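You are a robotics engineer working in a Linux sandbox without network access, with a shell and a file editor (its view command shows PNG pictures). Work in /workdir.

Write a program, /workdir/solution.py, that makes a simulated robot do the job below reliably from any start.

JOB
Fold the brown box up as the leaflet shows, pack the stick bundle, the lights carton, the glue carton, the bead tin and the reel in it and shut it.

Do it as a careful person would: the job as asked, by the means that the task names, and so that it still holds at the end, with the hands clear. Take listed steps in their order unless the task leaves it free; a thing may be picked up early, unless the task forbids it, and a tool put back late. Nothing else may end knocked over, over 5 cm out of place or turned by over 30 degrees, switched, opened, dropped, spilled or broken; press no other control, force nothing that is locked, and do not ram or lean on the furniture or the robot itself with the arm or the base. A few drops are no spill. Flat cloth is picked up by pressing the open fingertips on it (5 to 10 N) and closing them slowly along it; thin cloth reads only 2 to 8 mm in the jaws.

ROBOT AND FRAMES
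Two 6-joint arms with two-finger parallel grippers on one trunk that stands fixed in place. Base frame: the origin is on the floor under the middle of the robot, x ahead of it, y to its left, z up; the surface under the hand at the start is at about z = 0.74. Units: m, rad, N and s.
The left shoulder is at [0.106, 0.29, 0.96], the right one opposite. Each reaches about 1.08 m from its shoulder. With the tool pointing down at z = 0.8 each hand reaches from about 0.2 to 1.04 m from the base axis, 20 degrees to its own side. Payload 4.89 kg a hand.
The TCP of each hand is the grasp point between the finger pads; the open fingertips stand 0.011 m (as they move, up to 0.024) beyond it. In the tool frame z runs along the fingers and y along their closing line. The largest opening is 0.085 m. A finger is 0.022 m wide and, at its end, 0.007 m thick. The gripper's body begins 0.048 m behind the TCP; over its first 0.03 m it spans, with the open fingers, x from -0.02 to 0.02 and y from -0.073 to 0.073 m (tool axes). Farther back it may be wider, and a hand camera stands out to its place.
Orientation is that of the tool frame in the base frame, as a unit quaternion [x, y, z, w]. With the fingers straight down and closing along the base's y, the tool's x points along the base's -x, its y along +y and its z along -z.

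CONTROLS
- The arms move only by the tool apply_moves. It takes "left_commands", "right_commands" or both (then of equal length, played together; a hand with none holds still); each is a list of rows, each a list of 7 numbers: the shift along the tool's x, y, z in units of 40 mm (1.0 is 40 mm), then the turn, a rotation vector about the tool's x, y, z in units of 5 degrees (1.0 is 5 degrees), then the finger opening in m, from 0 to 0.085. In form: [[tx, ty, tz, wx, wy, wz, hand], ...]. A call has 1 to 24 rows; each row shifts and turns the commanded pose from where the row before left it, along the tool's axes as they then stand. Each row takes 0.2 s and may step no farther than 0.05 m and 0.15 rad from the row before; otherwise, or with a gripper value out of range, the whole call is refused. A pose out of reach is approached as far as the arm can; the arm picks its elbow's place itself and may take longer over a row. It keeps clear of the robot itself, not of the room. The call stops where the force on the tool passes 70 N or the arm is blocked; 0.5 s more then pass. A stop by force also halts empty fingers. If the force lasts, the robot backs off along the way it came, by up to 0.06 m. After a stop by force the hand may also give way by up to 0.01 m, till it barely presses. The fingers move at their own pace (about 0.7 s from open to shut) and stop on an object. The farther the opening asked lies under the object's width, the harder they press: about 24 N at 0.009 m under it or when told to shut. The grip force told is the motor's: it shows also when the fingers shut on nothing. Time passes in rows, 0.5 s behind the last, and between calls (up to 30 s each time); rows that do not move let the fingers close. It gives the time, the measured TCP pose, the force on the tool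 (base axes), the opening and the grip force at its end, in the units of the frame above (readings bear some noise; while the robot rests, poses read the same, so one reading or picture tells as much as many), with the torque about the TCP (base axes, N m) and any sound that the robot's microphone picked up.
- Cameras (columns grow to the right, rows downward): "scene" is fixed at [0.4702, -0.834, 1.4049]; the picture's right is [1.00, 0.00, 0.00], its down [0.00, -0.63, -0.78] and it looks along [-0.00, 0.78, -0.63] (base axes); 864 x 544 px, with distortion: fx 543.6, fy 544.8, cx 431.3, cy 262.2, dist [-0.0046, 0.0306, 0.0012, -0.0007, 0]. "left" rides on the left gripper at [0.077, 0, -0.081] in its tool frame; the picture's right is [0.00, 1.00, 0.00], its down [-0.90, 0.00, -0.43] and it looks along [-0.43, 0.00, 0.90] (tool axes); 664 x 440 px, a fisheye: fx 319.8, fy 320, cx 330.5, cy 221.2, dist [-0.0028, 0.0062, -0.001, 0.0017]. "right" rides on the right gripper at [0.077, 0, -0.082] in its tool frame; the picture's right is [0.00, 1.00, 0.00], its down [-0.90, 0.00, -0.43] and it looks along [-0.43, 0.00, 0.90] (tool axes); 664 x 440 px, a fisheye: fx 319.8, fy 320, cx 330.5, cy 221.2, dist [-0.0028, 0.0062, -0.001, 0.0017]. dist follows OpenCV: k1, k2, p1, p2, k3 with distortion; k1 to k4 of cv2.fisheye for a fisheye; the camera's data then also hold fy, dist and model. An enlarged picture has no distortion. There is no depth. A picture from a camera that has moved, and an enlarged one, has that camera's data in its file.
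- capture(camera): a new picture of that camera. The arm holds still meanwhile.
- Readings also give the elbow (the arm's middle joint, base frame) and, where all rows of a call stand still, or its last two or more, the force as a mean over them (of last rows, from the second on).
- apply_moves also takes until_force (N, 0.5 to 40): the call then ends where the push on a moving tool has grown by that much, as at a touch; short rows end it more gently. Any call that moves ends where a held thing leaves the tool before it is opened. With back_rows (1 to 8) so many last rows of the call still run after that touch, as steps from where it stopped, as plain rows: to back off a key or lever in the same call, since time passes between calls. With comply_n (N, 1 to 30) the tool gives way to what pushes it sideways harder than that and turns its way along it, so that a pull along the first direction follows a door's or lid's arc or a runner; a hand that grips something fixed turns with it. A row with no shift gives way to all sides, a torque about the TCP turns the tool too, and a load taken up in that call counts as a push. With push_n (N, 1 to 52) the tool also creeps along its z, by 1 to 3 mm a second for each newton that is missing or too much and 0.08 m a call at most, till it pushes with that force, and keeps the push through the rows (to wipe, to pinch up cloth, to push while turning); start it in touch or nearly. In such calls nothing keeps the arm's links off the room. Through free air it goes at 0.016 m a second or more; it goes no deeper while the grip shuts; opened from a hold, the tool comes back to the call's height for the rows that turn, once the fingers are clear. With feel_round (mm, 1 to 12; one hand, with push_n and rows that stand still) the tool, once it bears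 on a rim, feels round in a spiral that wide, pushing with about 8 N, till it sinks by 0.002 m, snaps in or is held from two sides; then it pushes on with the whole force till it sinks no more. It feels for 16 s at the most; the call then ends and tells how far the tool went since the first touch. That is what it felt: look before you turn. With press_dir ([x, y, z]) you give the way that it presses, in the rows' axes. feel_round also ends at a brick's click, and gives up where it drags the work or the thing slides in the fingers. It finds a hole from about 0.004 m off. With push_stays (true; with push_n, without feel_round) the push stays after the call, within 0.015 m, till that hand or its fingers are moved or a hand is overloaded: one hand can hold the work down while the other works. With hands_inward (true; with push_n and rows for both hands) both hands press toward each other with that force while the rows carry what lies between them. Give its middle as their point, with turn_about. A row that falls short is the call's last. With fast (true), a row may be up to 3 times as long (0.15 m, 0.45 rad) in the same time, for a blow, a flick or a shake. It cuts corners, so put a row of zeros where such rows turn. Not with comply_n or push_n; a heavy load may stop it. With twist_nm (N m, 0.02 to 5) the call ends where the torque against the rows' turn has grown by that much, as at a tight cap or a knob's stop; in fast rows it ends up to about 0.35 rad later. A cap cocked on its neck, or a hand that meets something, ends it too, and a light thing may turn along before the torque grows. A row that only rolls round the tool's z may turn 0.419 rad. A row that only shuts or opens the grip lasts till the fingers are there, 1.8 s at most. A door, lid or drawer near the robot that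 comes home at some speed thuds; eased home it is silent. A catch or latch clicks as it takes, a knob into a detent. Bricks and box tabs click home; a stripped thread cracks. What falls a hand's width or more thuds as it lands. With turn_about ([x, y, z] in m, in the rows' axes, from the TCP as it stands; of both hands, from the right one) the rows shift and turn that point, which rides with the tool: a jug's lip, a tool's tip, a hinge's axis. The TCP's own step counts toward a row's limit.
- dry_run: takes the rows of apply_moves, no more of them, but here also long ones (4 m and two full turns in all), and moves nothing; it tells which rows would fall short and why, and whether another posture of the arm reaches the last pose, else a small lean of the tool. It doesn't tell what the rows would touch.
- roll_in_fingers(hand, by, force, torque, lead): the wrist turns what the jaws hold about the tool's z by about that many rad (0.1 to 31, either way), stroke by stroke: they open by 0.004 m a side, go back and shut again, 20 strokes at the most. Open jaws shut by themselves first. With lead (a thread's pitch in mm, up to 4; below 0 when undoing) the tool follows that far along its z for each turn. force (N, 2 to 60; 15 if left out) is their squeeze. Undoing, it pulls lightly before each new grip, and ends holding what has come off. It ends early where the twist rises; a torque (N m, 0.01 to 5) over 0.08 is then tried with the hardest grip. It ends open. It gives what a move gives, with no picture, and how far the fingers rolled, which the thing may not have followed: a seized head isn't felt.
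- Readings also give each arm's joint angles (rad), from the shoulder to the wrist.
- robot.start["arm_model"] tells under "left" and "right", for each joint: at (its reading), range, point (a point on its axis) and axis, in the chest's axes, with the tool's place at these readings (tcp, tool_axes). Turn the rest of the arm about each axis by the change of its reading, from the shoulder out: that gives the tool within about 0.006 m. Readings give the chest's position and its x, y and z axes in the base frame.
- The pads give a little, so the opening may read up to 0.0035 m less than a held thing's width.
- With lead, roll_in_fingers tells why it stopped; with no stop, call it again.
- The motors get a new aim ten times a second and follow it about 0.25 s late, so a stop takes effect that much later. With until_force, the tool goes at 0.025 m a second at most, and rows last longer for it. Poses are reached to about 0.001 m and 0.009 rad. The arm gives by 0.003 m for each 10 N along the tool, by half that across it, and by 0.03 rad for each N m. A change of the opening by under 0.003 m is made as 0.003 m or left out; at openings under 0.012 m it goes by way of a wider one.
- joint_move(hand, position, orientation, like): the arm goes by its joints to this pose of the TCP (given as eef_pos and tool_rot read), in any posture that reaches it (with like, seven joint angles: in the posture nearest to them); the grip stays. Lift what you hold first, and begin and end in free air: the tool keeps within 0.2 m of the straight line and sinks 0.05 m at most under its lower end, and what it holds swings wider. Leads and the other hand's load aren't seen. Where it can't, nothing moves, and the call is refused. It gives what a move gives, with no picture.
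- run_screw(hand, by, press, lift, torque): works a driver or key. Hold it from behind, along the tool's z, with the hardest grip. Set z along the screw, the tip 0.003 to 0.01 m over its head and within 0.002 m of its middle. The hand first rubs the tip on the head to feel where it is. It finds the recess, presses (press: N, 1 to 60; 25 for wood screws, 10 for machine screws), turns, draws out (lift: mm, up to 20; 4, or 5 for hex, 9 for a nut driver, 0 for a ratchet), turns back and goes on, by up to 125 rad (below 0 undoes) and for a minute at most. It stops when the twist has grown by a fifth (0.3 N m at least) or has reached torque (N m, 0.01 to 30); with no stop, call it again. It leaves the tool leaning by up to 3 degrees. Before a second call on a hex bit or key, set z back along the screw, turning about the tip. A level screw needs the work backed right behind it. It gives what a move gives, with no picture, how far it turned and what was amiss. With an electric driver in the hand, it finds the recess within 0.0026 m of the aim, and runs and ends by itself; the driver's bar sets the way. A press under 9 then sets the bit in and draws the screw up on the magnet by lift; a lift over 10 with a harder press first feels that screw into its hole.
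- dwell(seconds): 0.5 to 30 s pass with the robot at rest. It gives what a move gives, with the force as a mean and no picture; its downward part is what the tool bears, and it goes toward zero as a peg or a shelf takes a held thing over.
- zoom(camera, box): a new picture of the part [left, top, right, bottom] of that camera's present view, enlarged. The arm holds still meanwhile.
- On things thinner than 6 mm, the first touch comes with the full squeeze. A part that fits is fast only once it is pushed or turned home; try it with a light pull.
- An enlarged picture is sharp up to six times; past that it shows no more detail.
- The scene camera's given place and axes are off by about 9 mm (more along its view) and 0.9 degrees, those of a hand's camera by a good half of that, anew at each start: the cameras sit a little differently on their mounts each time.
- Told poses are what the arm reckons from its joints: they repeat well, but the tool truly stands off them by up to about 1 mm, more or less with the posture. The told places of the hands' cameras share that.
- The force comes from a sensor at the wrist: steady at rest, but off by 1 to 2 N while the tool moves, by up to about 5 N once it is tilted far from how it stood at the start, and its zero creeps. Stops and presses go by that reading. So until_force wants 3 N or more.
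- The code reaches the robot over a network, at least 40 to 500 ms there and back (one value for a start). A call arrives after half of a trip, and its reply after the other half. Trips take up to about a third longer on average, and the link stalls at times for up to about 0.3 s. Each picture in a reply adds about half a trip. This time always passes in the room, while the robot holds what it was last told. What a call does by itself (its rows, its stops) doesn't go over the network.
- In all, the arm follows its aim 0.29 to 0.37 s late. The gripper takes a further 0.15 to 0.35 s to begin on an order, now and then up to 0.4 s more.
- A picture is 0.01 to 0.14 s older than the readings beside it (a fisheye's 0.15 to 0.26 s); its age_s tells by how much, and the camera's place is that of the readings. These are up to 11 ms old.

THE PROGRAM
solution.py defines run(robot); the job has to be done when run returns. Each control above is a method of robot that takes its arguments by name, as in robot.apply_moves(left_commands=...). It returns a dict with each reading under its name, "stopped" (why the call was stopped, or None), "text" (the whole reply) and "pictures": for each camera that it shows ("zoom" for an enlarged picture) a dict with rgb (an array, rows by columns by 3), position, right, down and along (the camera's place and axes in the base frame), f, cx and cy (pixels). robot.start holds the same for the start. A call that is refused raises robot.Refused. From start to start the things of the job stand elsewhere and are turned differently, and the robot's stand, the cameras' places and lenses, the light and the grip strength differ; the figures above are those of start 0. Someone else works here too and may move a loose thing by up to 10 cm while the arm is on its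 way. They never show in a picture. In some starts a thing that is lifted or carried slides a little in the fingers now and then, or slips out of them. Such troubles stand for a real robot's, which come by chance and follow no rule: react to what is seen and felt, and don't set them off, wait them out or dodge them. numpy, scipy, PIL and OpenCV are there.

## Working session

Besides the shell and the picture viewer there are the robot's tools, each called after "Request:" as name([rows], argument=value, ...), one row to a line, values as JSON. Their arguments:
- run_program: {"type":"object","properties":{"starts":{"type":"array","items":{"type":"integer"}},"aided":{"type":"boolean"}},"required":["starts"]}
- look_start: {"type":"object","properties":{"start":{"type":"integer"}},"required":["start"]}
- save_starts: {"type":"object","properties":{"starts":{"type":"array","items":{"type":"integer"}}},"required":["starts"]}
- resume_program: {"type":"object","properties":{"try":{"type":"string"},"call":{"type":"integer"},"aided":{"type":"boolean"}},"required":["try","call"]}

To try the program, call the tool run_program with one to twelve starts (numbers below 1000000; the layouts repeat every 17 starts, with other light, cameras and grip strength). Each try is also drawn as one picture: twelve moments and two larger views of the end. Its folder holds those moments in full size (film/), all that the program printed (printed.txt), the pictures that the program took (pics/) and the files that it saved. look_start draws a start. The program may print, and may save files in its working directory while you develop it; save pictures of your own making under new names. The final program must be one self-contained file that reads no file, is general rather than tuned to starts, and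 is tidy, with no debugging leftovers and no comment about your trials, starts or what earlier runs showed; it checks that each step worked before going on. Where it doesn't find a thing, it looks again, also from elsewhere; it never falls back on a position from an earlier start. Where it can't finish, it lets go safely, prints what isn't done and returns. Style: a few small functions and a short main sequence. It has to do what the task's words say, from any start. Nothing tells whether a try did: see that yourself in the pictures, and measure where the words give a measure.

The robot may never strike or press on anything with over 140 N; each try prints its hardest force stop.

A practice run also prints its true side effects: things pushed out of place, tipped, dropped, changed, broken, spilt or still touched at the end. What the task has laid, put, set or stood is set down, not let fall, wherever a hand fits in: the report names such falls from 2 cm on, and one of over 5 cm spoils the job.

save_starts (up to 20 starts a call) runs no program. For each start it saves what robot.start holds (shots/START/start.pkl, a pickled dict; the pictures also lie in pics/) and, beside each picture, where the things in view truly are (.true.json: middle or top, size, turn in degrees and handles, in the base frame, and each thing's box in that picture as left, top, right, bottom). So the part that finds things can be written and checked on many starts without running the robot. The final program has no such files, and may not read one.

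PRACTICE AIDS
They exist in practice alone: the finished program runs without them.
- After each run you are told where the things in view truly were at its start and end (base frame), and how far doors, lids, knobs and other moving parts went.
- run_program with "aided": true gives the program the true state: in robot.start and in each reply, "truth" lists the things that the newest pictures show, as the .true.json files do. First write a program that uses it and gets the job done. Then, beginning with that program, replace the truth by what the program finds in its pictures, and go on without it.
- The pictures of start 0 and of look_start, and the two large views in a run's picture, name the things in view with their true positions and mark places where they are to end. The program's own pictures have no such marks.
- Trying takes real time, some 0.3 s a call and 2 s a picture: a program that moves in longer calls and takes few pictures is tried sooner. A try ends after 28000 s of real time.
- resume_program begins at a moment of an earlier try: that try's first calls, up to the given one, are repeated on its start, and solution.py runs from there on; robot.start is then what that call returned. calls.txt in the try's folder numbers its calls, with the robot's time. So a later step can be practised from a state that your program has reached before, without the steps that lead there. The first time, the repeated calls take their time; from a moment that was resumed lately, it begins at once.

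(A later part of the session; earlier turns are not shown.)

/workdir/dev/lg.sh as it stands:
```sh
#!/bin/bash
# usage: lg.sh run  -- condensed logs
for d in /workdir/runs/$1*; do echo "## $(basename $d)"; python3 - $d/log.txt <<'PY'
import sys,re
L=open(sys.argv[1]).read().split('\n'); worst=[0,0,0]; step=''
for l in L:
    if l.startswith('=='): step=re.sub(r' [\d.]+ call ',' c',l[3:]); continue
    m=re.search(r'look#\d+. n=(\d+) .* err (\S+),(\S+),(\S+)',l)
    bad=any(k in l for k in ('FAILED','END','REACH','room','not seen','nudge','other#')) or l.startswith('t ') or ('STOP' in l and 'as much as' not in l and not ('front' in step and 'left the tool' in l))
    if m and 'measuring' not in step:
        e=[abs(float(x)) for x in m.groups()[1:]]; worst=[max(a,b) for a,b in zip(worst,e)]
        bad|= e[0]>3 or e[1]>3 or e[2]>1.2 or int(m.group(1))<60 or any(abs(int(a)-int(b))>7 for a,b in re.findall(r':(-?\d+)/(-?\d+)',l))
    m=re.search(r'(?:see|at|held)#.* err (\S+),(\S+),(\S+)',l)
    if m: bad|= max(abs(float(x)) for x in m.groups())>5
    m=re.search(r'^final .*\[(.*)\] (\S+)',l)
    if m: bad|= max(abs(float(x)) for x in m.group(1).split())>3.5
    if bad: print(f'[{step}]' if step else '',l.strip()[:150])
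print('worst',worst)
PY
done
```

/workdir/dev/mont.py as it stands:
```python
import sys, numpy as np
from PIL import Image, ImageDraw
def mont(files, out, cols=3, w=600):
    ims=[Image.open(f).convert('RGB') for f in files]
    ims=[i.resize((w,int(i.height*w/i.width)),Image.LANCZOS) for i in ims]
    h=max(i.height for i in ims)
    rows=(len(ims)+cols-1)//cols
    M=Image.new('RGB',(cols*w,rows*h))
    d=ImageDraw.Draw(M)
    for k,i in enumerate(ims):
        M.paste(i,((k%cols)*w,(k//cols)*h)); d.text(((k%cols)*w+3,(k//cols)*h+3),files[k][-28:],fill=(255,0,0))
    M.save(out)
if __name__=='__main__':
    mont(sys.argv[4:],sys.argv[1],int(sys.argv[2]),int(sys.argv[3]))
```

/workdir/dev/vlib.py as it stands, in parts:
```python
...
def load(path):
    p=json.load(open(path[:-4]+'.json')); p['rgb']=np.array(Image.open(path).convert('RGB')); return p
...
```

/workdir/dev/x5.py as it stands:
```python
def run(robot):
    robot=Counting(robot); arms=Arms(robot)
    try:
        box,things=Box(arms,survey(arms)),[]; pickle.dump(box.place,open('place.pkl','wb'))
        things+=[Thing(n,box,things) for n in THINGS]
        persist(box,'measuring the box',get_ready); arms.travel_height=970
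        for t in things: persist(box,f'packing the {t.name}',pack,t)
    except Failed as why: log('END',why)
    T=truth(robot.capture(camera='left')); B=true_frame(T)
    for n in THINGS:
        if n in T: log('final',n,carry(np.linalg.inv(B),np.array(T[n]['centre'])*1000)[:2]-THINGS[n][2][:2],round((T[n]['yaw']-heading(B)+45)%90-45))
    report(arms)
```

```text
truly, at the start (base frame, m): brown box middle [0.407, -0.21, 0.741], turned 165.0 degrees; stick bundle middle [0.338, 0.198, 0.754], turned 120.0 degrees; brown box inside top [0.407, -0.212, 0.743], turned 165.0 degrees; lights carton middle [0.401, 0.234, 0.754], turned 120.0 degrees; glue carton middle [0.458, 0.267, 0.753], turned 120.0 degrees; bead tin middle [0.537, 0.264, 0.753], turned 120.0 degrees; reel middle [0.495, 0.337, 0.754], turned 120.0 degrees; brown box leaflet middle [0.726, -0.197, 0.873], turned -94.0 degrees; brown box left front ear middle [0.539, -0.129, 0.741], turned to -0.0 degrees (shut 90.0, open 0.0); brown box inner wall middle [0.451, -0.046, 0.741], turned to -0.0 degrees (shut 90.0, open 0.0); brown box wall top middle [0.443, -0.074, 0.741], turned to -0.0 degrees (shut 90.0, open 0.0); brown box front wall middle [0.436, -0.102, 0.741], turned to -0.0 degrees (shut 90.0, open 0.0); brown box left side middle [0.511, -0.238, 0.741], turned to -0.0 degrees (shut 90.0, open 0.0); brown box right front ear middle [0.333, -0.074, 0.741], turned to -0.0 degrees (shut 90.0, open 0.0); green picking tray middle [0.425, 0.248, 0.745], turned 120.0 degrees; brown box right side middle [0.303, -0.183, 0.741], turned to -0.0 degrees (shut 90.0, open 0.0)
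truly, at the end (base frame, m): brown box middle [0.407, -0.21, 0.741], turned 165.0 degrees; stick bundle middle [0.391, -0.269, 0.753], turned 165.0 degrees; brown box inside top [0.407, -0.212, 0.743], turned 165.0 degrees; lights carton middle [0.364, -0.188, 0.753], turned 75.0 degrees; glue carton middle [0.434, -0.2, 0.752], turned -15.0 degrees; bead tin middle [0.425, -0.232, 0.752], turned 15.0 degrees; reel middle [0.442, -0.163, 0.753], turned 15.0 degrees; brown box front wall middle [0.436, -0.102, 0.742], turned to 0.0 degrees (shut 90.0, open 0.0); brown box wall top middle [0.444, -0.074, 0.742], turned to -0.0 degrees (shut 90.0, open 0.0); brown box left side middle [0.511, -0.238, 0.742], turned to 0.0 degrees (shut 90.0, open 0.0); brown box left front ear middle [0.539, -0.129, 0.742], turned to 0.0 degrees (shut 90.0, open 0.0); brown box inner wall middle [0.451, -0.047, 0.742], turned to -0.0 degrees (shut 90.0, open 0.0); brown box right side middle [0.304, -0.183, 0.742], turned to 0.0 degrees (shut 90.0, open 0.0); brown box right front ear middle [0.333, -0.074, 0.742], turned to 0.0 degrees (shut 90.0, open 0.0); brown box back wall middle [0.378, -0.319, 0.742], turned to 0.0 degrees (shut 90.0, open 0.0); brown box left back ear middle [0.482, -0.346, 0.742], turned to 0.0 degrees (shut 90.0, open 0.0)
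truly, parts that move: brown box left front ear turns from 90 (shut) to 0 (open) degrees: -0 at the start, -0 to -0 on the way, 0 at the end; brown box inner wall turns from 90 (shut) to 0 (open) degrees: -0 at the start, -0 to -0 on the way, -0 at the end; brown box wall top turns from 90 (shut) to 0 (open) degrees: -0 at the start, -0 to -0 on the way, -0 at the end; brown box front wall turns from 90 (shut) to 0 (open) degrees: -0 at the start, -0 to -0 on the way, 0 at the end; brown box left side turns from 90 (shut) to 0 (open) degrees: -0 at the start, -0 to -0 on the way, 0 at the end; brown box right front ear turns from 90 (shut) to 0 (open) degrees: -0 at the start, -0 to -0 on the way, 0 at the end; brown box right side turns from 90 (shut) to 0 (open) degrees: -0 at the start, -0 to -0 on the way, 0 at the end; brown box lid flap turns from 90 (shut) to 0 (open) degrees: 0 at the start, 0 to 0 on the way, 0 at the end

start 18: the program ran to its end; ended at 302 s after 182 calls; force stops 0; side effects: none; picture: runs/051_start18/film.png
truly, at the start (base frame, m): brown box middle [0.407, -0.21, 0.741], turned 165.0 degrees; stick bundle middle [0.338, 0.198, 0.754], turned 120.0 degrees; brown box inside top [0.407, -0.212, 0.743], turned 165.0 degrees; lights carton middle [0.401, 0.234, 0.754], turned 120.0 degrees; glue carton middle [0.458, 0.267, 0.753], turned 120.0 degrees; bead tin middle [0.537, 0.264, 0.753], turned 120.0 degrees; reel middle [0.495, 0.337, 0.754], turned 120.0 degrees; brown box leaflet middle [0.726, -0.197, 0.873], turned -94.0 degrees; green picking tray middle [0.425, 0.248, 0.745], turned 120.0 degrees; brown box left front ear middle [0.539, -0.129, 0.741], turned to -0.0 degrees (shut 90.0, open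 0.0); brown box left side middle [0.511, -0.238, 0.741], turned to -0.0 degrees (shut 90.0, open 0.0); brown box front wall middle [0.436, -0.102, 0.741], turned to -0.0 degrees (shut 90.0, open 0.0); brown box wall top middle [0.443, -0.074, 0.741], turned to -0.0 degrees (shut 90.0, open 0.0); brown box left back ear middle [0.481, -0.346, 0.741], turned to 0.0 degrees (shut 90.0, open 0.0); brown box inner wall middle [0.451, -0.046, 0.741], turned to -0.0 degrees (shut 90.0, open 0.0); brown box back wall middle [0.378, -0.319, 0.741], turned to -0.0 degrees (shut 90.0, open 0.0)
truly, at the end (base frame, m): brown box middle [0.407, -0.21, 0.741], turned 165.0 degrees; stick bundle middle [0.39, -0.269, 0.753], turned 165.0 degrees; brown box inside top [0.407, -0.212, 0.743], turned 165.0 degrees; lights carton middle [0.366, -0.191, 0.753], turned 74.0 degrees; glue carton middle [0.43, -0.201, 0.752], turned 165.0 degrees; bead tin middle [0.425, -0.235, 0.752], turned 17.0 degrees; reel middle [0.441, -0.166, 0.753], turned 15.0 degrees; brown box front wall middle [0.436, -0.102, 0.742], turned to 0.0 degrees (shut 90.0, open 0.0); brown box wall top middle [0.443, -0.074, 0.742], turned to -0.0 degrees (shut 90.0, open 0.0); brown box left side middle [0.511, -0.238, 0.742], turned to 0.0 degrees (shut 90.0, open 0.0); brown box left front ear middle [0.539, -0.129, 0.742], turned to 0.0 degrees (shut 90.0, open 0.0); brown box inner wall middle [0.451, -0.047, 0.742], turned to -0.0 degrees (shut 90.0, open 0.0); brown box right side middle [0.303, -0.183, 0.742], turned to 0.0 degrees (shut 90.0, open 0.0); brown box right front ear middle [0.333, -0.074, 0.742], turned to -0.0 degrees (shut 90.0, open 0.0); brown box back wall middle [0.378, -0.319, 0.742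], turned to 0.0 degrees (shut 90.0, open 0.0); brown box left back ear middle [0.482, -0.346, 0.742], turned to 0.0 degrees (shut 90.0, open 0.0)
truly, parts that move: brown box left front ear turns from 90 (shut) to 0 (open) degrees: -0 at the start, -0 to -0 on the way, 0 at the end; brown box left side turns from 90 (shut) to 0 (open) degrees: -0 at the start, -0 to -0 on the way, 0 at the end; brown box front wall turns from 90 (shut) to 0 (open) degrees: -0 at the start, -0 to -0 on the way, 0 at the end; brown box wall top turns from 90 (shut) to 0 (open) degrees: -0 at the start, -0 to -0 on the way, -0 at the end; brown box left back ear turns from 90 (shut) to 0 (open) degrees: 0 at the start, 0 to 0 on the way, 0 at the end; brown box inner wall turns from 90 (shut) to 0 (open) degrees: -0 at the start, -0 to -0 on the way, -0 at the end; brown box back wall turns from 90 (shut) to 0 (open) degrees: -0 at the start, -0 to -0 on the way, 0 at the end; brown box lid flap turns from 90 (shut) to 0 (open) degrees: 0 at the start, 0 to 0 on the way, 0 at the end

start 133: the program ran to its end; ended at 303 s after 160 calls; force stops 0; side effects: none; picture: runs/051_start133/film.png
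truly, at the start (base frame, m): brown box middle [0.475, -0.282, 0.741], turned -179.0 degrees; stick bundle middle [0.429, 0.234, 0.754], turned 40.0 degrees; brown box inside top [0.475, -0.283, 0.743], turned -179.0 degrees; lights carton middle [0.475, 0.179, 0.754], turned 40.0 degrees; glue carton middle [0.518, 0.129, 0.753], turned 40.0 degrees; bead tin middle [0.529, 0.05, 0.753], turned 40.0 degrees; reel middle [0.593, 0.104, 0.754], turned 40.0 degrees; brown box left back ear middle [0.584, -0.391, 0.741], turned to 0.0 degrees (shut 90.0, open 0.0); brown box left side middle [0.582, -0.279, 0.741], turned to -0.0 degrees (shut 90.0, open 0.0); brown box leaflet middle [0.854, -0.204, 0.873], turned -100.0 degrees; green picking tray middle [0.493, 0.158, 0.745], turned 40.0 degrees; brown box left lid wing middle [0.577, -0.502, 0.741], turned to 0.0 degrees (shut 90.0, open 0.0); brown box back wall middle [0.478, -0.394, 0.741], turned to -0.0 degrees (shut 90.0, open 0.0); brown box left front ear middle [0.579, -0.167, 0.741], turned to -0.0 degrees (shut 90.0, open 0.0); brown box lid middle [0.48, -0.501, 0.741], turned to 0.0 degrees (shut 90.0, open 0.0); brown box front wall middle [0.472, -0.169, 0.741], turned to -0.0 degrees (shut 90.0, open 0.0)
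truly, at the end (base frame, m): brown box middle [0.475, -0.282, 0.741], turned -179.0 degrees; stick bundle middle [0.476, -0.343, 0.753], turned 1.0 degrees; brown box inside top [0.475, -0.284, 0.743], turned -179.0 degrees; lights carton middle [0.432, -0.273, 0.753], turned -88.0 degrees; glue carton middle [0.494, -0.266, 0.752], turned 2.0 degrees; bead tin middle [0.498, -0.299, 0.752], turned -18.0 degrees; reel middle [0.493, -0.23, 0.753], turned -49.0 degrees; brown box front wall middle [0.472, -0.17, 0.742], turned to 0.0 degrees (shut 90.0, open 0.0); brown box wall top middle [0.471, -0.141, 0.742], turned to -0.0 degrees (shut 90.0, open 0.0); brown box left side middle [0.582, -0.279, 0.742], turned to 0.0 degrees (shut 90.0, open 0.0); brown box left front ear middle [0.579, -0.167, 0.742], turned to 0.0 degrees (shut 90.0, open 0.0); brown box inner wall middle [0.47, -0.112, 0.742], turned to -0.0 degrees (shut 90.0, open 0.0); brown box right side middle [0.368, -0.285, 0.742], turned to 0.0 degrees (shut 90.0, open 0.0); brown box right front ear middle [0.365, -0.172, 0.742], turned to -0.0 degrees (shut 90.0, open 0.0); brown box back wall middle [0.478, -0.394, 0.742], turned to 0.0 degrees (shut 90.0, open 0.0); brown box left back ear middle [0.585, -0.391, 0.742], turned to 0.0 degrees (shut 90.0, open 0.0)
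truly, parts that move: brown box left back ear turns from 90 (shut) to 0 (open) degrees: 0 at the start, 0 to 0 on the way, 0 at the end; brown box left side turns from 90 (shut) to 0 (open) degrees: -0 at the start, -0 to -0 on the way, 0 at the end; brown box left lid wing turns from 90 (shut) to 0 (open) degrees: 0 at the start, 0 to 0 on the way, -0 at the end; brown box back wall turns from 90 (shut) to 0 (open) degrees: -0 at the start, -0 to -0 on the way, 0 at the end; brown box left front ear turns from 90 (shut) to 0 (open) degrees: -0 at the start, -0 to -0 on the way, 0 at the end; brown box lid turns from 90 (shut) to 0 (open) degrees: 0 at the start, 0 to 0 on the way, -0 at the end; brown box front wall turns from 90 (shut) to 0 (open) degrees: -0 at the start, -0 to -0 on the way, 0 at the end; brown box lid flap turns from 90 (shut) to 0 (open) degrees: 0 at the start, 0 to 0 on the way, 0 at the end

start 23: the program ran to its end; ended at 121 s after 73 calls; force stops 0; side effects: none; picture: runs/051_start23/film.png
truly, at the start (base frame, m): brown box middle [0.327, -0.29, 0.741], turned 175.0 degrees; stick bundle middle [0.464, -0.006, 0.754], turned -160.0 degrees; brown box inside top [0.327, -0.291, 0.743], turned 175.0 degrees; lights carton middle [0.439, 0.062, 0.754], turned -160.0 degrees; glue carton middle [0.417, 0.124, 0.753], turned -160.0 degrees; bead tin middle [0.433, 0.201, 0.753], turned -160.0 degrees; reel middle [0.354, 0.172, 0.754], turned -160.0 degrees; brown box leaflet middle [0.707, -0.156, 0.873], turned -94.0 degrees; brown box left side middle [0.434, -0.299, 0.741], turned to -0.0 degrees (shut 90.0, open 0.0); brown box left front ear middle [0.444, -0.187, 0.741], turned to -0.0 degrees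 (shut 90.0, open 0.0); brown box left back ear middle [0.424, -0.41, 0.741], turned to 0.0 degrees (shut 90.0, open 0.0); green picking tray middle [0.43, 0.088, 0.745], turned -160.0 degrees; brown box front wall middle [0.337, -0.178, 0.741], turned to -0.0 degrees (shut 90.0, open 0.0); brown box wall top middle [0.339, -0.149, 0.741], turned to -0.0 degrees (shut 90.0, open 0.0); brown box inner wall middle [0.342, -0.121, 0.741], turned to -0.0 degrees (shut 90.0, open 0.0); brown box back wall middle [0.317, -0.401, 0.741], turned to -0.0 degrees (shut 90.0, open 0.0)
truly, at the end (base frame, m): brown box middle [0.327, -0.29, 0.741], turned 175.0 degrees; stick bundle middle [0.343, -0.295, 0.753], turned 179.0 degrees; brown box inside top [0.327, -0.291, 0.743], turned 175.0 degrees; lights carton middle [0.439, 0.062, 0.754], turned -160.0 degrees; glue carton middle [0.417, 0.124, 0.753], turned -160.0 degrees; bead tin middle [0.433, 0.201, 0.753], turned -160.0 degrees; reel middle [0.354, 0.172, 0.754], turned -160.0 degrees; brown box left side middle [0.434, -0.299, 0.742], turned to 0.0 degrees (shut 90.0, open 0.0); brown box back wall middle [0.317, -0.401, 0.742], turned to 0.0 degrees (shut 90.0, open 0.0); brown box front wall middle [0.337, -0.178, 0.741], turned to 0.0 degrees (shut 90.0, open 0.0); brown box right side middle [0.22, -0.28, 0.742], turned to 0.0 degrees (shut 90.0, open 0.0); brown box left back ear middle [0.424, -0.41, 0.742], turned to 0.0 degrees (shut 90.0, open 0.0); brown box wall top middle [0.339, -0.149, 0.742], turned to -0.0 degrees (shut 90.0, open 0.0); brown box left front ear middle [0.443, -0.187, 0.742], turned to 0.0 degrees (shut 90.0, open 0.0); brown box right back ear middle [0.211, -0.391, 0.742], turned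 to 0.0 degrees (shut 90.0, open 0.0); brown box right front ear middle [0.23, -0.168, 0.742], turned to 0.0 degrees (shut 90.0, open 0.0)
truly, parts that move: brown box left side turns from 90 (shut) to 0 (open) degrees: -0 at the start, -0 to -0 on the way, 0 at the end; brown box left front ear turns from 90 (shut) to 0 (open) degrees: -0 at the start, -0 to -0 on the way, 0 at the end; brown box left back ear turns from 90 (shut) to 0 (open) degrees: 0 at the start, 0 to 0 on the way, 0 at the end; brown box front wall turns from 90 (shut) to 0 (open) degrees: -0 at the start, -0 to -0 on the way, 0 at the end; brown box wall top turns from 90 (shut) to 0 (open) degrees: -0 at the start, -0 to -0 on the way, -0 at the end; brown box inner wall turns from 90 (shut) to 0 (open) degrees: -0 at the start, -0 to -0 on the way, -0 at the end; brown box back wall turns from 90 (shut) to 0 (open) degrees: -0 at the start, -0 to -0 on the way, 0 at the end; brown box lid flap turns from 90 (shut) to 0 (open) degrees: 0 at the start, 0 to 0 on the way, 0 at the end

start 108: the program ran to its end; ended at 120 s after 73 calls; force stops 0; side effects: none; picture: runs/051_start108/film.png
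truly, at the start (base frame, m): brown box middle [0.327, -0.29, 0.741], turned 175.0 degrees; stick bundle middle [0.464, -0.006, 0.754], turned -160.0 degrees; brown box inside top [0.327, -0.291, 0.743], turned 175.0 degrees; lights carton middle [0.439, 0.062, 0.754], turned -160.0 degrees; glue carton middle [0.417, 0.124, 0.753], turned -160.0 degrees; bead tin middle [0.433, 0.201, 0.753], turned -160.0 degrees; reel middle [0.354, 0.172, 0.754], turned -160.0 degrees; brown box leaflet middle [0.707, -0.156, 0.873], turned -94.0 degrees; brown box left front ear middle [0.444, -0.187, 0.741], turned to -0.0 degrees (shut 90.0, open 0.0); brown box left side middle [0.434, -0.299, 0.741], turned to -0.0 degrees (shut 90.0, open 0.0); brown box front wall middle [0.337, -0.178, 0.741], turned to -0.0 degrees (shut 90.0, open 0.0); brown box wall top middle [0.339, -0.149, 0.741], turned to -0.0 degrees (shut 90.0, open 0.0); brown box inner wall middle [0.342, -0.121, 0.741], turned to -0.0 degrees (shut 90.0, open 0.0); brown box left back ear middle [0.424, -0.41, 0.741], turned to 0.0 degrees (shut 90.0, open 0.0); green picking tray middle [0.43, 0.088, 0.745], turned -160.0 degrees; brown box back wall middle [0.317, -0.401, 0.741], turned to -0.0 degrees (shut 90.0, open 0.0)
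truly, at the end (base frame, m): brown box middle [0.327, -0.29, 0.741], turned 175.0 degrees; stick bundle middle [0.345, -0.298, 0.753], turned 178.0 degrees; brown box inside top [0.327, -0.291, 0.743], turned 175.0 degrees; lights carton middle [0.439, 0.062, 0.754], turned -160.0 degrees; glue carton middle [0.417, 0.124, 0.753], turned -160.0 degrees; bead tin middle [0.433, 0.201, 0.753], turned -160.0 degrees; reel middle [0.354, 0.172, 0.754], turned -160.0 degrees; brown box left side middle [0.434, -0.299, 0.742], turned to 0.0 degrees (shut 90.0, open 0.0); brown box back wall middle [0.317, -0.401, 0.742], turned to 0.0 degrees (shut 90.0, open 0.0); brown box front wall middle [0.337, -0.178, 0.741], turned to -0.0 degrees (shut 90.0, open 0.0); brown box right side middle [0.22, -0.28, 0.742], turned to 0.0 degrees (shut 90.0, open 0.0); brown box left back ear middle [0.424, -0.41, 0.742], turned to 0.0 degrees (shut 90.0, open 0.0); brown box left front ear middle [0.444, -0.187, 0.742], turned to -0.0 degrees (shut 90.0, open 0.0); brown box wall top middle [0.339, -0.149, 0.741], turned to -0.0 degrees (shut 90.0, open 0.0); brown box right back ear middle [0.211, -0.391, 0.742], turned to 0.0 degrees (shut 90.0, open 0.0); brown box right front ear middle [0.23, -0.168, 0.742], turned to -0.0 degrees (shut 90.0, open 0.0)
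truly, parts that move: brown box left front ear turns from 90 (shut) to 0 (open) degrees: -0 at the start, -0 to -0 on the way, -0 at the end; brown box left side turns from 90 (shut) to 0 (open) degrees: -0 at the start, -0 to -0 on the way, 0 at the end; brown box front wall turns from 90 (shut) to 0 (open) degrees: -0 at the start, -0 to -0 on the way, -0 at the end; brown box wall top turns from 90 (shut) to 0 (open) degrees: -0 at the start, -0 to -0 on the way, -0 at the end; brown box inner wall turns from 90 (shut) to 0 (open) degrees: -0 at the start, -0 to -0 on the way, -0 at the end; brown box left back ear turns from 90 (shut) to 0 (open) degrees: 0 at the start, 0 to 0 on the way, 0 at the end; brown box back wall turns from 90 (shut) to 0 (open) degrees: -0 at the start, -0 to -0 on the way, 0 at the end; brown box lid flap turns from 90 (shut) to 0 (open) degrees: 0 at the start, 0 to 0 on the way, 0 at the end

start 139: the program ran to its end; ended at 397 s after 196 calls; force stops 0; side effects: none; picture: runs/051_start139/film.png
truly, at the start (base frame, m): brown box middle [0.384, -0.048, 0.741], turned -150.0 degrees; stick bundle middle [0.342, 0.316, 0.754], turned 65.0 degrees; brown box inside top [0.385, -0.05, 0.743], turned -150.0 degrees; lights carton middle [0.407, 0.285, 0.754], turned 65.0 degrees; glue carton middle [0.467, 0.256, 0.753], turned 65.0 degrees; bead tin middle [0.509, 0.19, 0.753], turned 65.0 degrees; reel middle [0.545, 0.265, 0.754], turned 65.0 degrees; brown box leaflet middle [0.752, -0.021, 0.873], turned -94.0 degrees; brown box left back ear middle [0.533, -0.092, 0.741], turned to 0.0 degrees (shut 90.0, open 0.0); green picking tray middle [0.432, 0.273, 0.745], turned 65.0 degrees;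 brown box left side middle [0.477, 0.005, 0.741], turned to -0.0 degrees (shut 90.0, open 0.0); brown box left lid wing middle [0.579, -0.193, 0.741], turned to 0.0 degrees (shut 90.0, open 0.0); brown box back wall middle [0.44, -0.146, 0.741], turned to -0.0 degrees (shut 90.0, open 0.0); brown box lid middle [0.493, -0.238, 0.741], turned to 0.0 degrees (shut 90.0, open 0.0); brown box left front ear middle [0.421, 0.103, 0.741], turned to -0.0 degrees (shut 90.0, open 0.0); brown box front wall middle [0.328, 0.049, 0.741], turned to -0.0 degrees (shut 90.0, open 0.0)
truly, at the end (base frame, m): brown box middle [0.384, -0.048, 0.741], turned -150.0 degrees; stick bundle middle [0.412, -0.1, 0.753], turned 29.0 degrees; brown box inside top [0.385, -0.05, 0.743], turned -150.0 degrees; lights carton middle [0.342, -0.06, 0.753], turned -60.0 degrees; glue carton middle [0.392, -0.024, 0.752], turned 30.0 degrees; bead tin middle [0.412, -0.052, 0.752], turned -5.0 degrees; reel middle [0.376, 0.009, 0.753], turned -26.0 degrees; brown box front wall middle [0.328, 0.049, 0.742], turned to 0.0 degrees (shut 90.0, open 0.0); brown box wall top middle [0.314, 0.074, 0.742], turned to -0.0 degrees (shut 90.0, open 0.0); brown box left side middle [0.477, 0.005, 0.742], turned to 0.0 degrees (shut 90.0, open 0.0); brown box left front ear middle [0.421, 0.103, 0.742], turned to 0.0 degrees (shut 90.0, open 0.0); brown box inner wall middle [0.3, 0.099, 0.742], turned to -0.0 degrees (shut 90.0, open 0.0); brown box right side middle [0.291, -0.101, 0.742], turned to 0.0 degrees (shut 90.0, open 0.0); brown box right front ear middle [0.235, -0.004, 0.742], turned to 0.0 degrees (shut 90.0, open 0.0); brown box back wall middle [0.44, -0.146, 0.742], turned to 0.0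 degrees (shut 90.0, open 0.0); brown box left back ear middle [0.533, -0.092, 0.742], turned to 0.0 degrees (shut 90.0, open 0.0)
truly, parts that move: brown box left back ear turns from 90 (shut) to 0 (open) degrees: 0 at the start, 0 to 0 on the way, 0 at the end; brown box left side turns from 90 (shut) to 0 (open) degrees: -0 at the start, -0 to -0 on the way, 0 at the end; brown box left lid wing turns from 90 (shut) to 0 (open) degrees: 0 at the start, 0 to 0 on the way, -0 at the end; brown box back wall turns from 90 (shut) to 0 (open) degrees: -0 at the start, -0 to -0 on the way, 0 at the end; brown box lid turns from 90 (shut) to 0 (open) degrees: 0 at the start, 0 to 0 on the way, -0 at the end; brown box left front ear turns from 90 (shut) to 0 (open) degrees: -0 at the start, -0 to -0 on the way, 0 at the end; brown box front wall turns from 90 (shut) to 0 (open) degrees: -0 at the start, -0 to -0 on the way, 0 at the end; brown box lid flap turns from 90 (shut) to 0 (open) degrees: 0 at the start, 0 to 0 on the way, 0 at the end
```

```bash
cd /workdir; dev/lg.sh 051 | cut -c1-200; for d in runs/051*; do head -1 $d/log.txt | grep -o '), [0-9.]*)' | tr -d '),\n'; echo; done | paste -sd'|'
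```

```text
## 051_start100
[packing the lights carton c70] REACH ['left hand out of reach, approached as far as the arm can: row 2 (row 2: joint 3 at its end (1 is at the shoulder); short by 0.037 m and 0.0 ra
[packing the lights carton c70] REACH ['left hand out of reach, approached as far as the arm can: row 1 (row 1: joint 3 at its end (1 is at the shoulder); short by 0.025 m and 0.0 ra
[packing the lights carton c70] not seen #21 lights carton 0.29 (array([641., 217., 754.]), 0)
[packing the lights carton c70] other#21 glue carton 0.64 644,160,175 err -2.1,-9.1,-0.5 yaw -6 tilt 0
[packing the lights carton c70] other#21 bead tin 0.79 601,91,0 err 1.4,8.5,-0.5 yaw -1 tilt 0
[packing the lights carton c70] REACH ['left hand out of reach, approached as far as the arm can: row 1 (row 1: joint 3 at its end (1 is at the shoulder); short by 0.021 m and 0.0 ra
[packing the lights carton c70] REACH ['left hand out of reach, approached as far as the arm can: row 1 (row 1: joint 3 at its end (1 is at the shoulder); short by 0.009 m and 0.0 ra
[packing the lights carton c70] not seen #23 lights carton 0.28 (array([641., 217., 754.]), 0)
[packing the lights carton c70] REACH ['left hand out of reach, approached as far as the arm can: row 1 (row 1: joint 3 at its end (1 is at the shoulder); short by 0.024 m and 0.0 ra
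[packing the lights carton c70] REACH ['left hand out of reach, approached as far as the arm can: row 1 (row 1: joint 3 at its end (1 is at the shoulder); short by 0.012 m and 0.0 ra
[packing the lights carton c70] not seen #25 lights carton 0.25 (array([641., 217., 754.]), 0)
[packing the lights carton c70] not seen #28 lights carton 0.53 (array([641., 217., 754.]), 0)
[packing the reel c155] at#47 reel 0.00 859,96,0 err 152.1,-85.0,-1.0 yaw 11 tilt 0
[packing the reel c155] FAILED the reel was no longer where it had been seen
[packing the reel c168] t 317.1
worst [0.9, 0.5, 0.2]
## 051_start104
[packing the reel c136] final bead tin [0.4 3.7] -21
[packing the reel c136] t 328.4
worst [0.8, 1.7, 0.2]
## 051_start108
[measuring the box c10] REACH ['left hand out of reach, approached as far as the arm can: row 18 (row 18: the arm would meet the other arm; short by 0.004 m and 0.087 rad)']
[packing the stick bundle c48] REACH ['left hand out of reach, approached as far as the arm can: row 10 (row 10: the arm would meet the other arm; short by 0.019 m and 0.017 rad)']
[packing the stick bundle c48] FAILED a pose was out of the arm's reach
[packing the stick bundle c66] REACH ['left hand out of reach, approached as far as the arm can: row 4 (row 4: the arm would meet the other arm; short by 0.006 m and 0.0 rad)']
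[packing the stick bundle c66] FAILED a pose was out of the arm's reach
[packing the stick bundle c69] REACH ['left hand out of reach, approached as far as the arm can: row 1 (row 1: the arm would meet the other arm; short by 0.018 m and 0.0 rad)']
[packing the stick bundle c69] FAILED a pose was out of the arm's reach
[packing the stick bundle c70] REACH ['left hand out of reach, approached as far as the arm can: row 1 (row 1: the arm would meet the other arm; short by 0.018 m and 0.0 rad)']
[packing the stick bundle c70] FAILED a pose was out of the arm's reach
[packing the stick bundle c71] REACH ['left hand out of reach, approached as far as the arm can: row 1 (row 1: the arm would meet the other arm; short by 0.018 m and 0.0 rad)']
[packing the stick bundle c71] FAILED a pose was out of the arm's reach
[packing the stick bundle c71] END packing the stick bundle, and all that follows (a pose was out of the arm's reach)
[packing the stick bundle c71] final stick bundle [18.7 53.3] 3
[packing the stick bundle c71] final lights carton [124.3 350.4] 25
[packing the stick bundle c71] final glue carton [ 31.7 403.6] 25
[packing the stick bundle c71] final bead tin [ 38.6 517.7] 25
[packing the stick bundle c71] final reel [-35.4 411.1] 25
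[packing the stick bundle c71] t 119.5
worst [0, 0, 0]
## 051_start130
[measuring the box c10] room ('side', 1) -40 -> [ 768. -180.] 29 16
[packing the stick bundle c74] REACH ['left hand out of reach, approached as far as the arm can: row 14 (row 14: joint 3 at its end (1 is at the shoulder); short by 0.035 m and 0.01
[packing the stick bundle c74] FAILED a pose was out of the arm's reach
[packing the stick bundle c92] REACH ['left hand out of reach, approached as far as the arm can: row 5 (row 5: joint 3 at its end (1 is at the shoulder); short by 0.01 m and 0.0 rad
[packing the stick bundle c92] FAILED a pose was out of the arm's reach
[packing the stick bundle c95] REACH ['left hand out of reach, approached as far as the arm can: row 2 (row 2: joint 3 at its end (1 is at the shoulder); short by 0.019 m and 0.0 ra
[packing the stick bundle c95] FAILED a pose was out of the arm's reach
[packing the stick bundle c96] REACH ['left hand out of reach, approached as far as the arm can: row 2 (row 2: joint 3 at its end (1 is at the shoulder); short by 0.019 m and 0.0 ra
[packing the stick bundle c96] FAILED a pose was out of the arm's reach
[packing the stick bundle c97] REACH ['left hand out of reach, approached as far as the arm can: row 2 (row 2: joint 3 at its end (1 is at the shoulder); short by 0.019 m and 0.0 ra
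[packing the stick bundle c97] FAILED a pose was out of the arm's reach
[packing the stick bundle c97] END packing the stick bundle, and all that follows (a pose was out of the arm's reach)
[packing the stick bundle c97] final stick bundle [-6.4 74.2] 2
[packing the stick bundle c97] final lights carton [  3.6 407.6] 11
[packing the stick bundle c97] final glue carton [-49.7 336.7] 11
[packing the stick bundle c97] final bead tin [-80.5 298.5] 11
[packing the stick bundle c97] final reel [  3.9 243.6] 11
[packing the stick bundle c97] t 176.0
worst [0, 0, 0]
## 051_start131
[packing the reel c138] t 310.1
worst [1.3, 0.2, 0.2]
## 051_start132
[packing the lights carton c70] not seen #22 lights carton 0.50 (array([435., 289., 754.]), 0)
[packing the reel c136] t 329.9
worst [1.8, 1.0, 0.5]
## 051_start133
[packing the reel c137] t 302.6
worst [0.2, 0.7, 0.1]
## 051_start137
[packing the reel c137] not seen #39 reel 0.44 (array([495., 337., 754.]), 0)
[packing the reel c137] not seen #41 reel 0.29 (array([495., 337., 754.]), 0)
[packing the reel c137] not seen #43 reel 0.27 (array([495., 337., 754.]), 0)
[packing the reel c137] final reel [1.7 3.6] 30
[packing the reel c137] t 342.4
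worst [0.8, 0.2, 0.4]
## 051_start139
[packing the bead tin c116] at#35 bead tin 0.00 650,-53,0 err 185.9,-305.3,-0.5 yaw 36 tilt 0
[packing the bead tin c116] FAILED the bead tin was no longer where it had been seen
[packing the reel c161] not seen #44 reel 0.50 (array([545., 265., 754.]), 0)
[packing the reel c161] not seen #46 reel 0.27 (array([545., 265., 754.]), 0)
[packing the reel c161] t 396.1
worst [1.2, 0.9, 0.2]
## 051_start18
[packing the glue carton c92] at#29 glue carton 0.00 665,134,51 err 89.2,-262.9,-0.5 yaw 23 tilt 0
[packing the glue carton c92] FAILED the glue carton was no longer where it had been seen
[packing the reel c159] t 302.2
worst [1.0, 1.9, 0.4]
## 051_start23
[measuring the box c10] REACH ['left hand out of reach, approached as far as the arm can: row 18 (row 18: the arm would meet the other arm; short by 0.004 m and 0.087 rad)']
[packing the stick bundle c48] REACH ['left hand out of reach, approached as far as the arm can: row 10 (row 10: the arm would meet the other arm; short by 0.022 m and 0.017 rad)']
[packing the stick bundle c48] FAILED a pose was out of the arm's reach
[packing the stick bundle c66] REACH ['left hand out of reach, approached as far as the arm can: row 4 (row 4: the arm would meet the other arm; short by 0.005 m and 0.0 rad)']
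[packing the stick bundle c66] FAILED a pose was out of the arm's reach
[packing the stick bundle c69] REACH ['left hand out of reach, approached as far as the arm can: row 1 (row 1: the arm would meet the other arm; short by 0.018 m and 0.0 rad)']
[packing the stick bundle c69] FAILED a pose was out of the arm's reach
[packing the stick bundle c70] REACH ['left hand out of reach, approached as far as the arm can: row 1 (row 1: the arm would meet the other arm; short by 0.018 m and 0.0 rad)']
[packing the stick bundle c70] FAILED a pose was out of the arm's reach
[packing the stick bundle c71] REACH ['left hand out of reach, approached as far as the arm can: row 1 (row 1: the arm would meet the other arm; short by 0.018 m and 0.0 rad)']
[packing the stick bundle c71] FAILED a pose was out of the arm's reach
[packing the stick bundle c71] END packing the stick bundle, and all that follows (a pose was out of the arm's reach)
[packing the stick bundle c71] final stick bundle [16.4 56.1] 4
[packing the stick bundle c71] final lights carton [124.3 350.4] 25
[packing the stick bundle c71] final glue carton [ 31.7 403.6] 25
[packing the stick bundle c71] final bead tin [ 38.6 517.7] 25
[packing the stick bundle c71] final reel [-35.4 411.1] 25
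[packing the stick bundle c71] t 121.0
worst [0, 0, 0]
## 051_start24
[measuring the box c10] room ('side', 1) -8 -> [382. -96.] -3 16
[packing the reel c163] t 372.0
worst [1.0, 0.9, 0.1]
 0.93 0.83 0.88 0.91| 0.67 0.76 0.67 0.79| 0.64 0.8 0.92 0.63| 0.63 0.8 0.78 0.68| 0.71 0.75 0.79 0.84| 0.77 0.81 0.84 0.85| 0.83 0.75 0.85 0.71| 0.79 0.78 0.83 0.87| 0.77 0.81 0.93 0.71| 0.78 0.76 0.83 0.79| 0.67 0.74 0.92 0.65| 0.82 0.77 0.9 0.94
```

```bash
cd /workdir && sed -n '69,92p' runs/051_start100/calls.txt | cut -c1-200; sed -n '/lights/,/grip/p' runs/051_start100/log.txt | head -20 | cut -c1-260; python3 - <<'EOF'
import glob,os,json
for d,ks in (('051_start100',range(19,30)),):
    P=[p for p in sorted(glob.glob(f'/workdir/runs/{d}/pics/*.png'),key=lambda p:int(os.path.basename(p).split('_')[0])) if '/000_' not in p]
    for k in ks: print(k+1,P[k][-14:],[round(x*1000) for x in json.load(open(P[k][:-4]+'.json'))['position']])
EOF
```

```text
69 114.3 s apply_moves
70 117.6 s apply_moves
71 118.8 s apply_moves
72 119.8 s dwell
73 119.9 s capture
74 121.5 s apply_moves
75 122.6 s dwell
76 122.7 s capture
77 124.4 s apply_moves
78 125.4 s dwell
79 125.6 s capture
80 126.6 s apply_moves
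81 127.7 s dwell
82 127.8 s capture
83 129.0 s apply_moves
84 130.1 s dwell
85 130.1 s capture
86 131.1 s apply_moves
87 132.3 s dwell
88 132.4 s capture
89 137.2 s apply_moves
90 138.4 s dwell
91 138.4 s capture
92 140.9 s apply_moves
== packing the lights carton 117.6 call 70
REACH ['left hand out of reach, approached as far as the arm can: row 2 (row 2: joint 3 at its end (1 is at the shoulder); short by 0.037 m and 0.0 rad)']
REACH ['left hand out of reach, approached as far as the arm can: row 1 (row 1: joint 3 at its end (1 is at the shoulder); short by 0.025 m and 0.0 rad)']
  not seen #21 lights carton 0.29 (array([641., 217., 754.]), 0)
  other#21 glue carton 0.64 644,160,175 err -2.1,-9.1,-0.5 yaw -6 tilt 0
  other#21 bead tin 0.79 601,91,0 err 1.4,8.5,-0.5 yaw -1 tilt 0
REACH ['left hand out of reach, approached as far as the arm can: row 1 (row 1: joint 3 at its end (1 is at the shoulder); short by 0.021 m and 0.0 rad)']
REACH ['left hand out of reach, approached as far as the arm can: row 1 (row 1: joint 3 at its end (1 is at the shoulder); short by 0.009 m and 0.0 rad)']
  not seen #23 lights carton 0.28 (array([641., 217., 754.]), 0)
REACH ['left hand out of reach, approached as far as the arm can: row 1 (row 1: joint 3 at its end (1 is at the shoulder); short by 0.024 m and 0.0 rad)']
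REACH ['left hand out of reach, approached as far as the arm can: row 1 (row 1: joint 3 at its end (1 is at the shoulder); short by 0.012 m and 0.0 rad)']
  not seen #25 lights carton 0.25 (array([641., 217., 754.]), 0)
  see#27 lights carton 0.83 642,218,-89 err -0.7,0.8,-1.0 yaw 0 tilt 0
  not seen #28 lights carton 0.53 (array([641., 217., 754.]), 0)
  at#29 lights carton 0.93 640,216,-90 err 1.0,-0.9,-1.0 yaw -1 tilt 0
  grip | l tip=[-0.3  0.3  5.6] F=[-0.6  0.   2.8] w=64.0 
  held#30 lights carton 0.00 641,216,-89 err 1.5,-0.9,-0.4 yaw -0 tilt 0
  look#31r n=268 567,-274,7.2 err -0.8,0.3,0.2 
STOP stopped in row 2 (left hand): the force on the tool changed by as much as was asked; the commanded pose now lies on the row's line, as far along as th
  set | l tip=[ 2.5 -0.2  4.9] F=[0.6 0.4 1.5] w=64.0 
20 s/091_left.png [495, -338, 977]
21 s/094_left.png [494, -338, 989]
22 s/098_left.png [493, -336, 999]
23 s/101_left.png [491, -334, 1014]
24 s/104_left.png [489, -332, 1026]
25 s/108_left.png [489, -330, 1037]
26 s/112_left.png [456, 130, 1128]
27 s/115_left.png [457, 251, 1128]
28 s/119_left.png [640, 295, 917]
29 s/123_left.png [640, 296, 847]
30 s/128_left.png [640, 296, 917]
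```

```bash
cd /workdir && cat > dev/pk.py <<'EOF'
import sys,glob,os,subprocess
# usage: pk.py cols width run_start:n,n,n ...   (n = look number in the log)
F=[]
for a in sys.argv[3:]:
    d,ks=a.split(':'); P=[p for p in sorted(glob.glob(f'/workdir/runs/{d}/pics/*.png'),key=lambda p:int(os.path.basename(p).split('_')[0])) if '/000_' not in p]
    F+=[P[int(k)-1] for k in ks.split(',')]
subprocess.run(['python3','/workdir/dev/mont.py','/workdir/dev/m.png',*sys.argv[1:3],*F])
EOF
python3 dev/pk.py 4 380 051_start100:20,21,22,28 051_start137:38,39,44,45 051_start139:43,44,47,48
```

```text
(no output)
```

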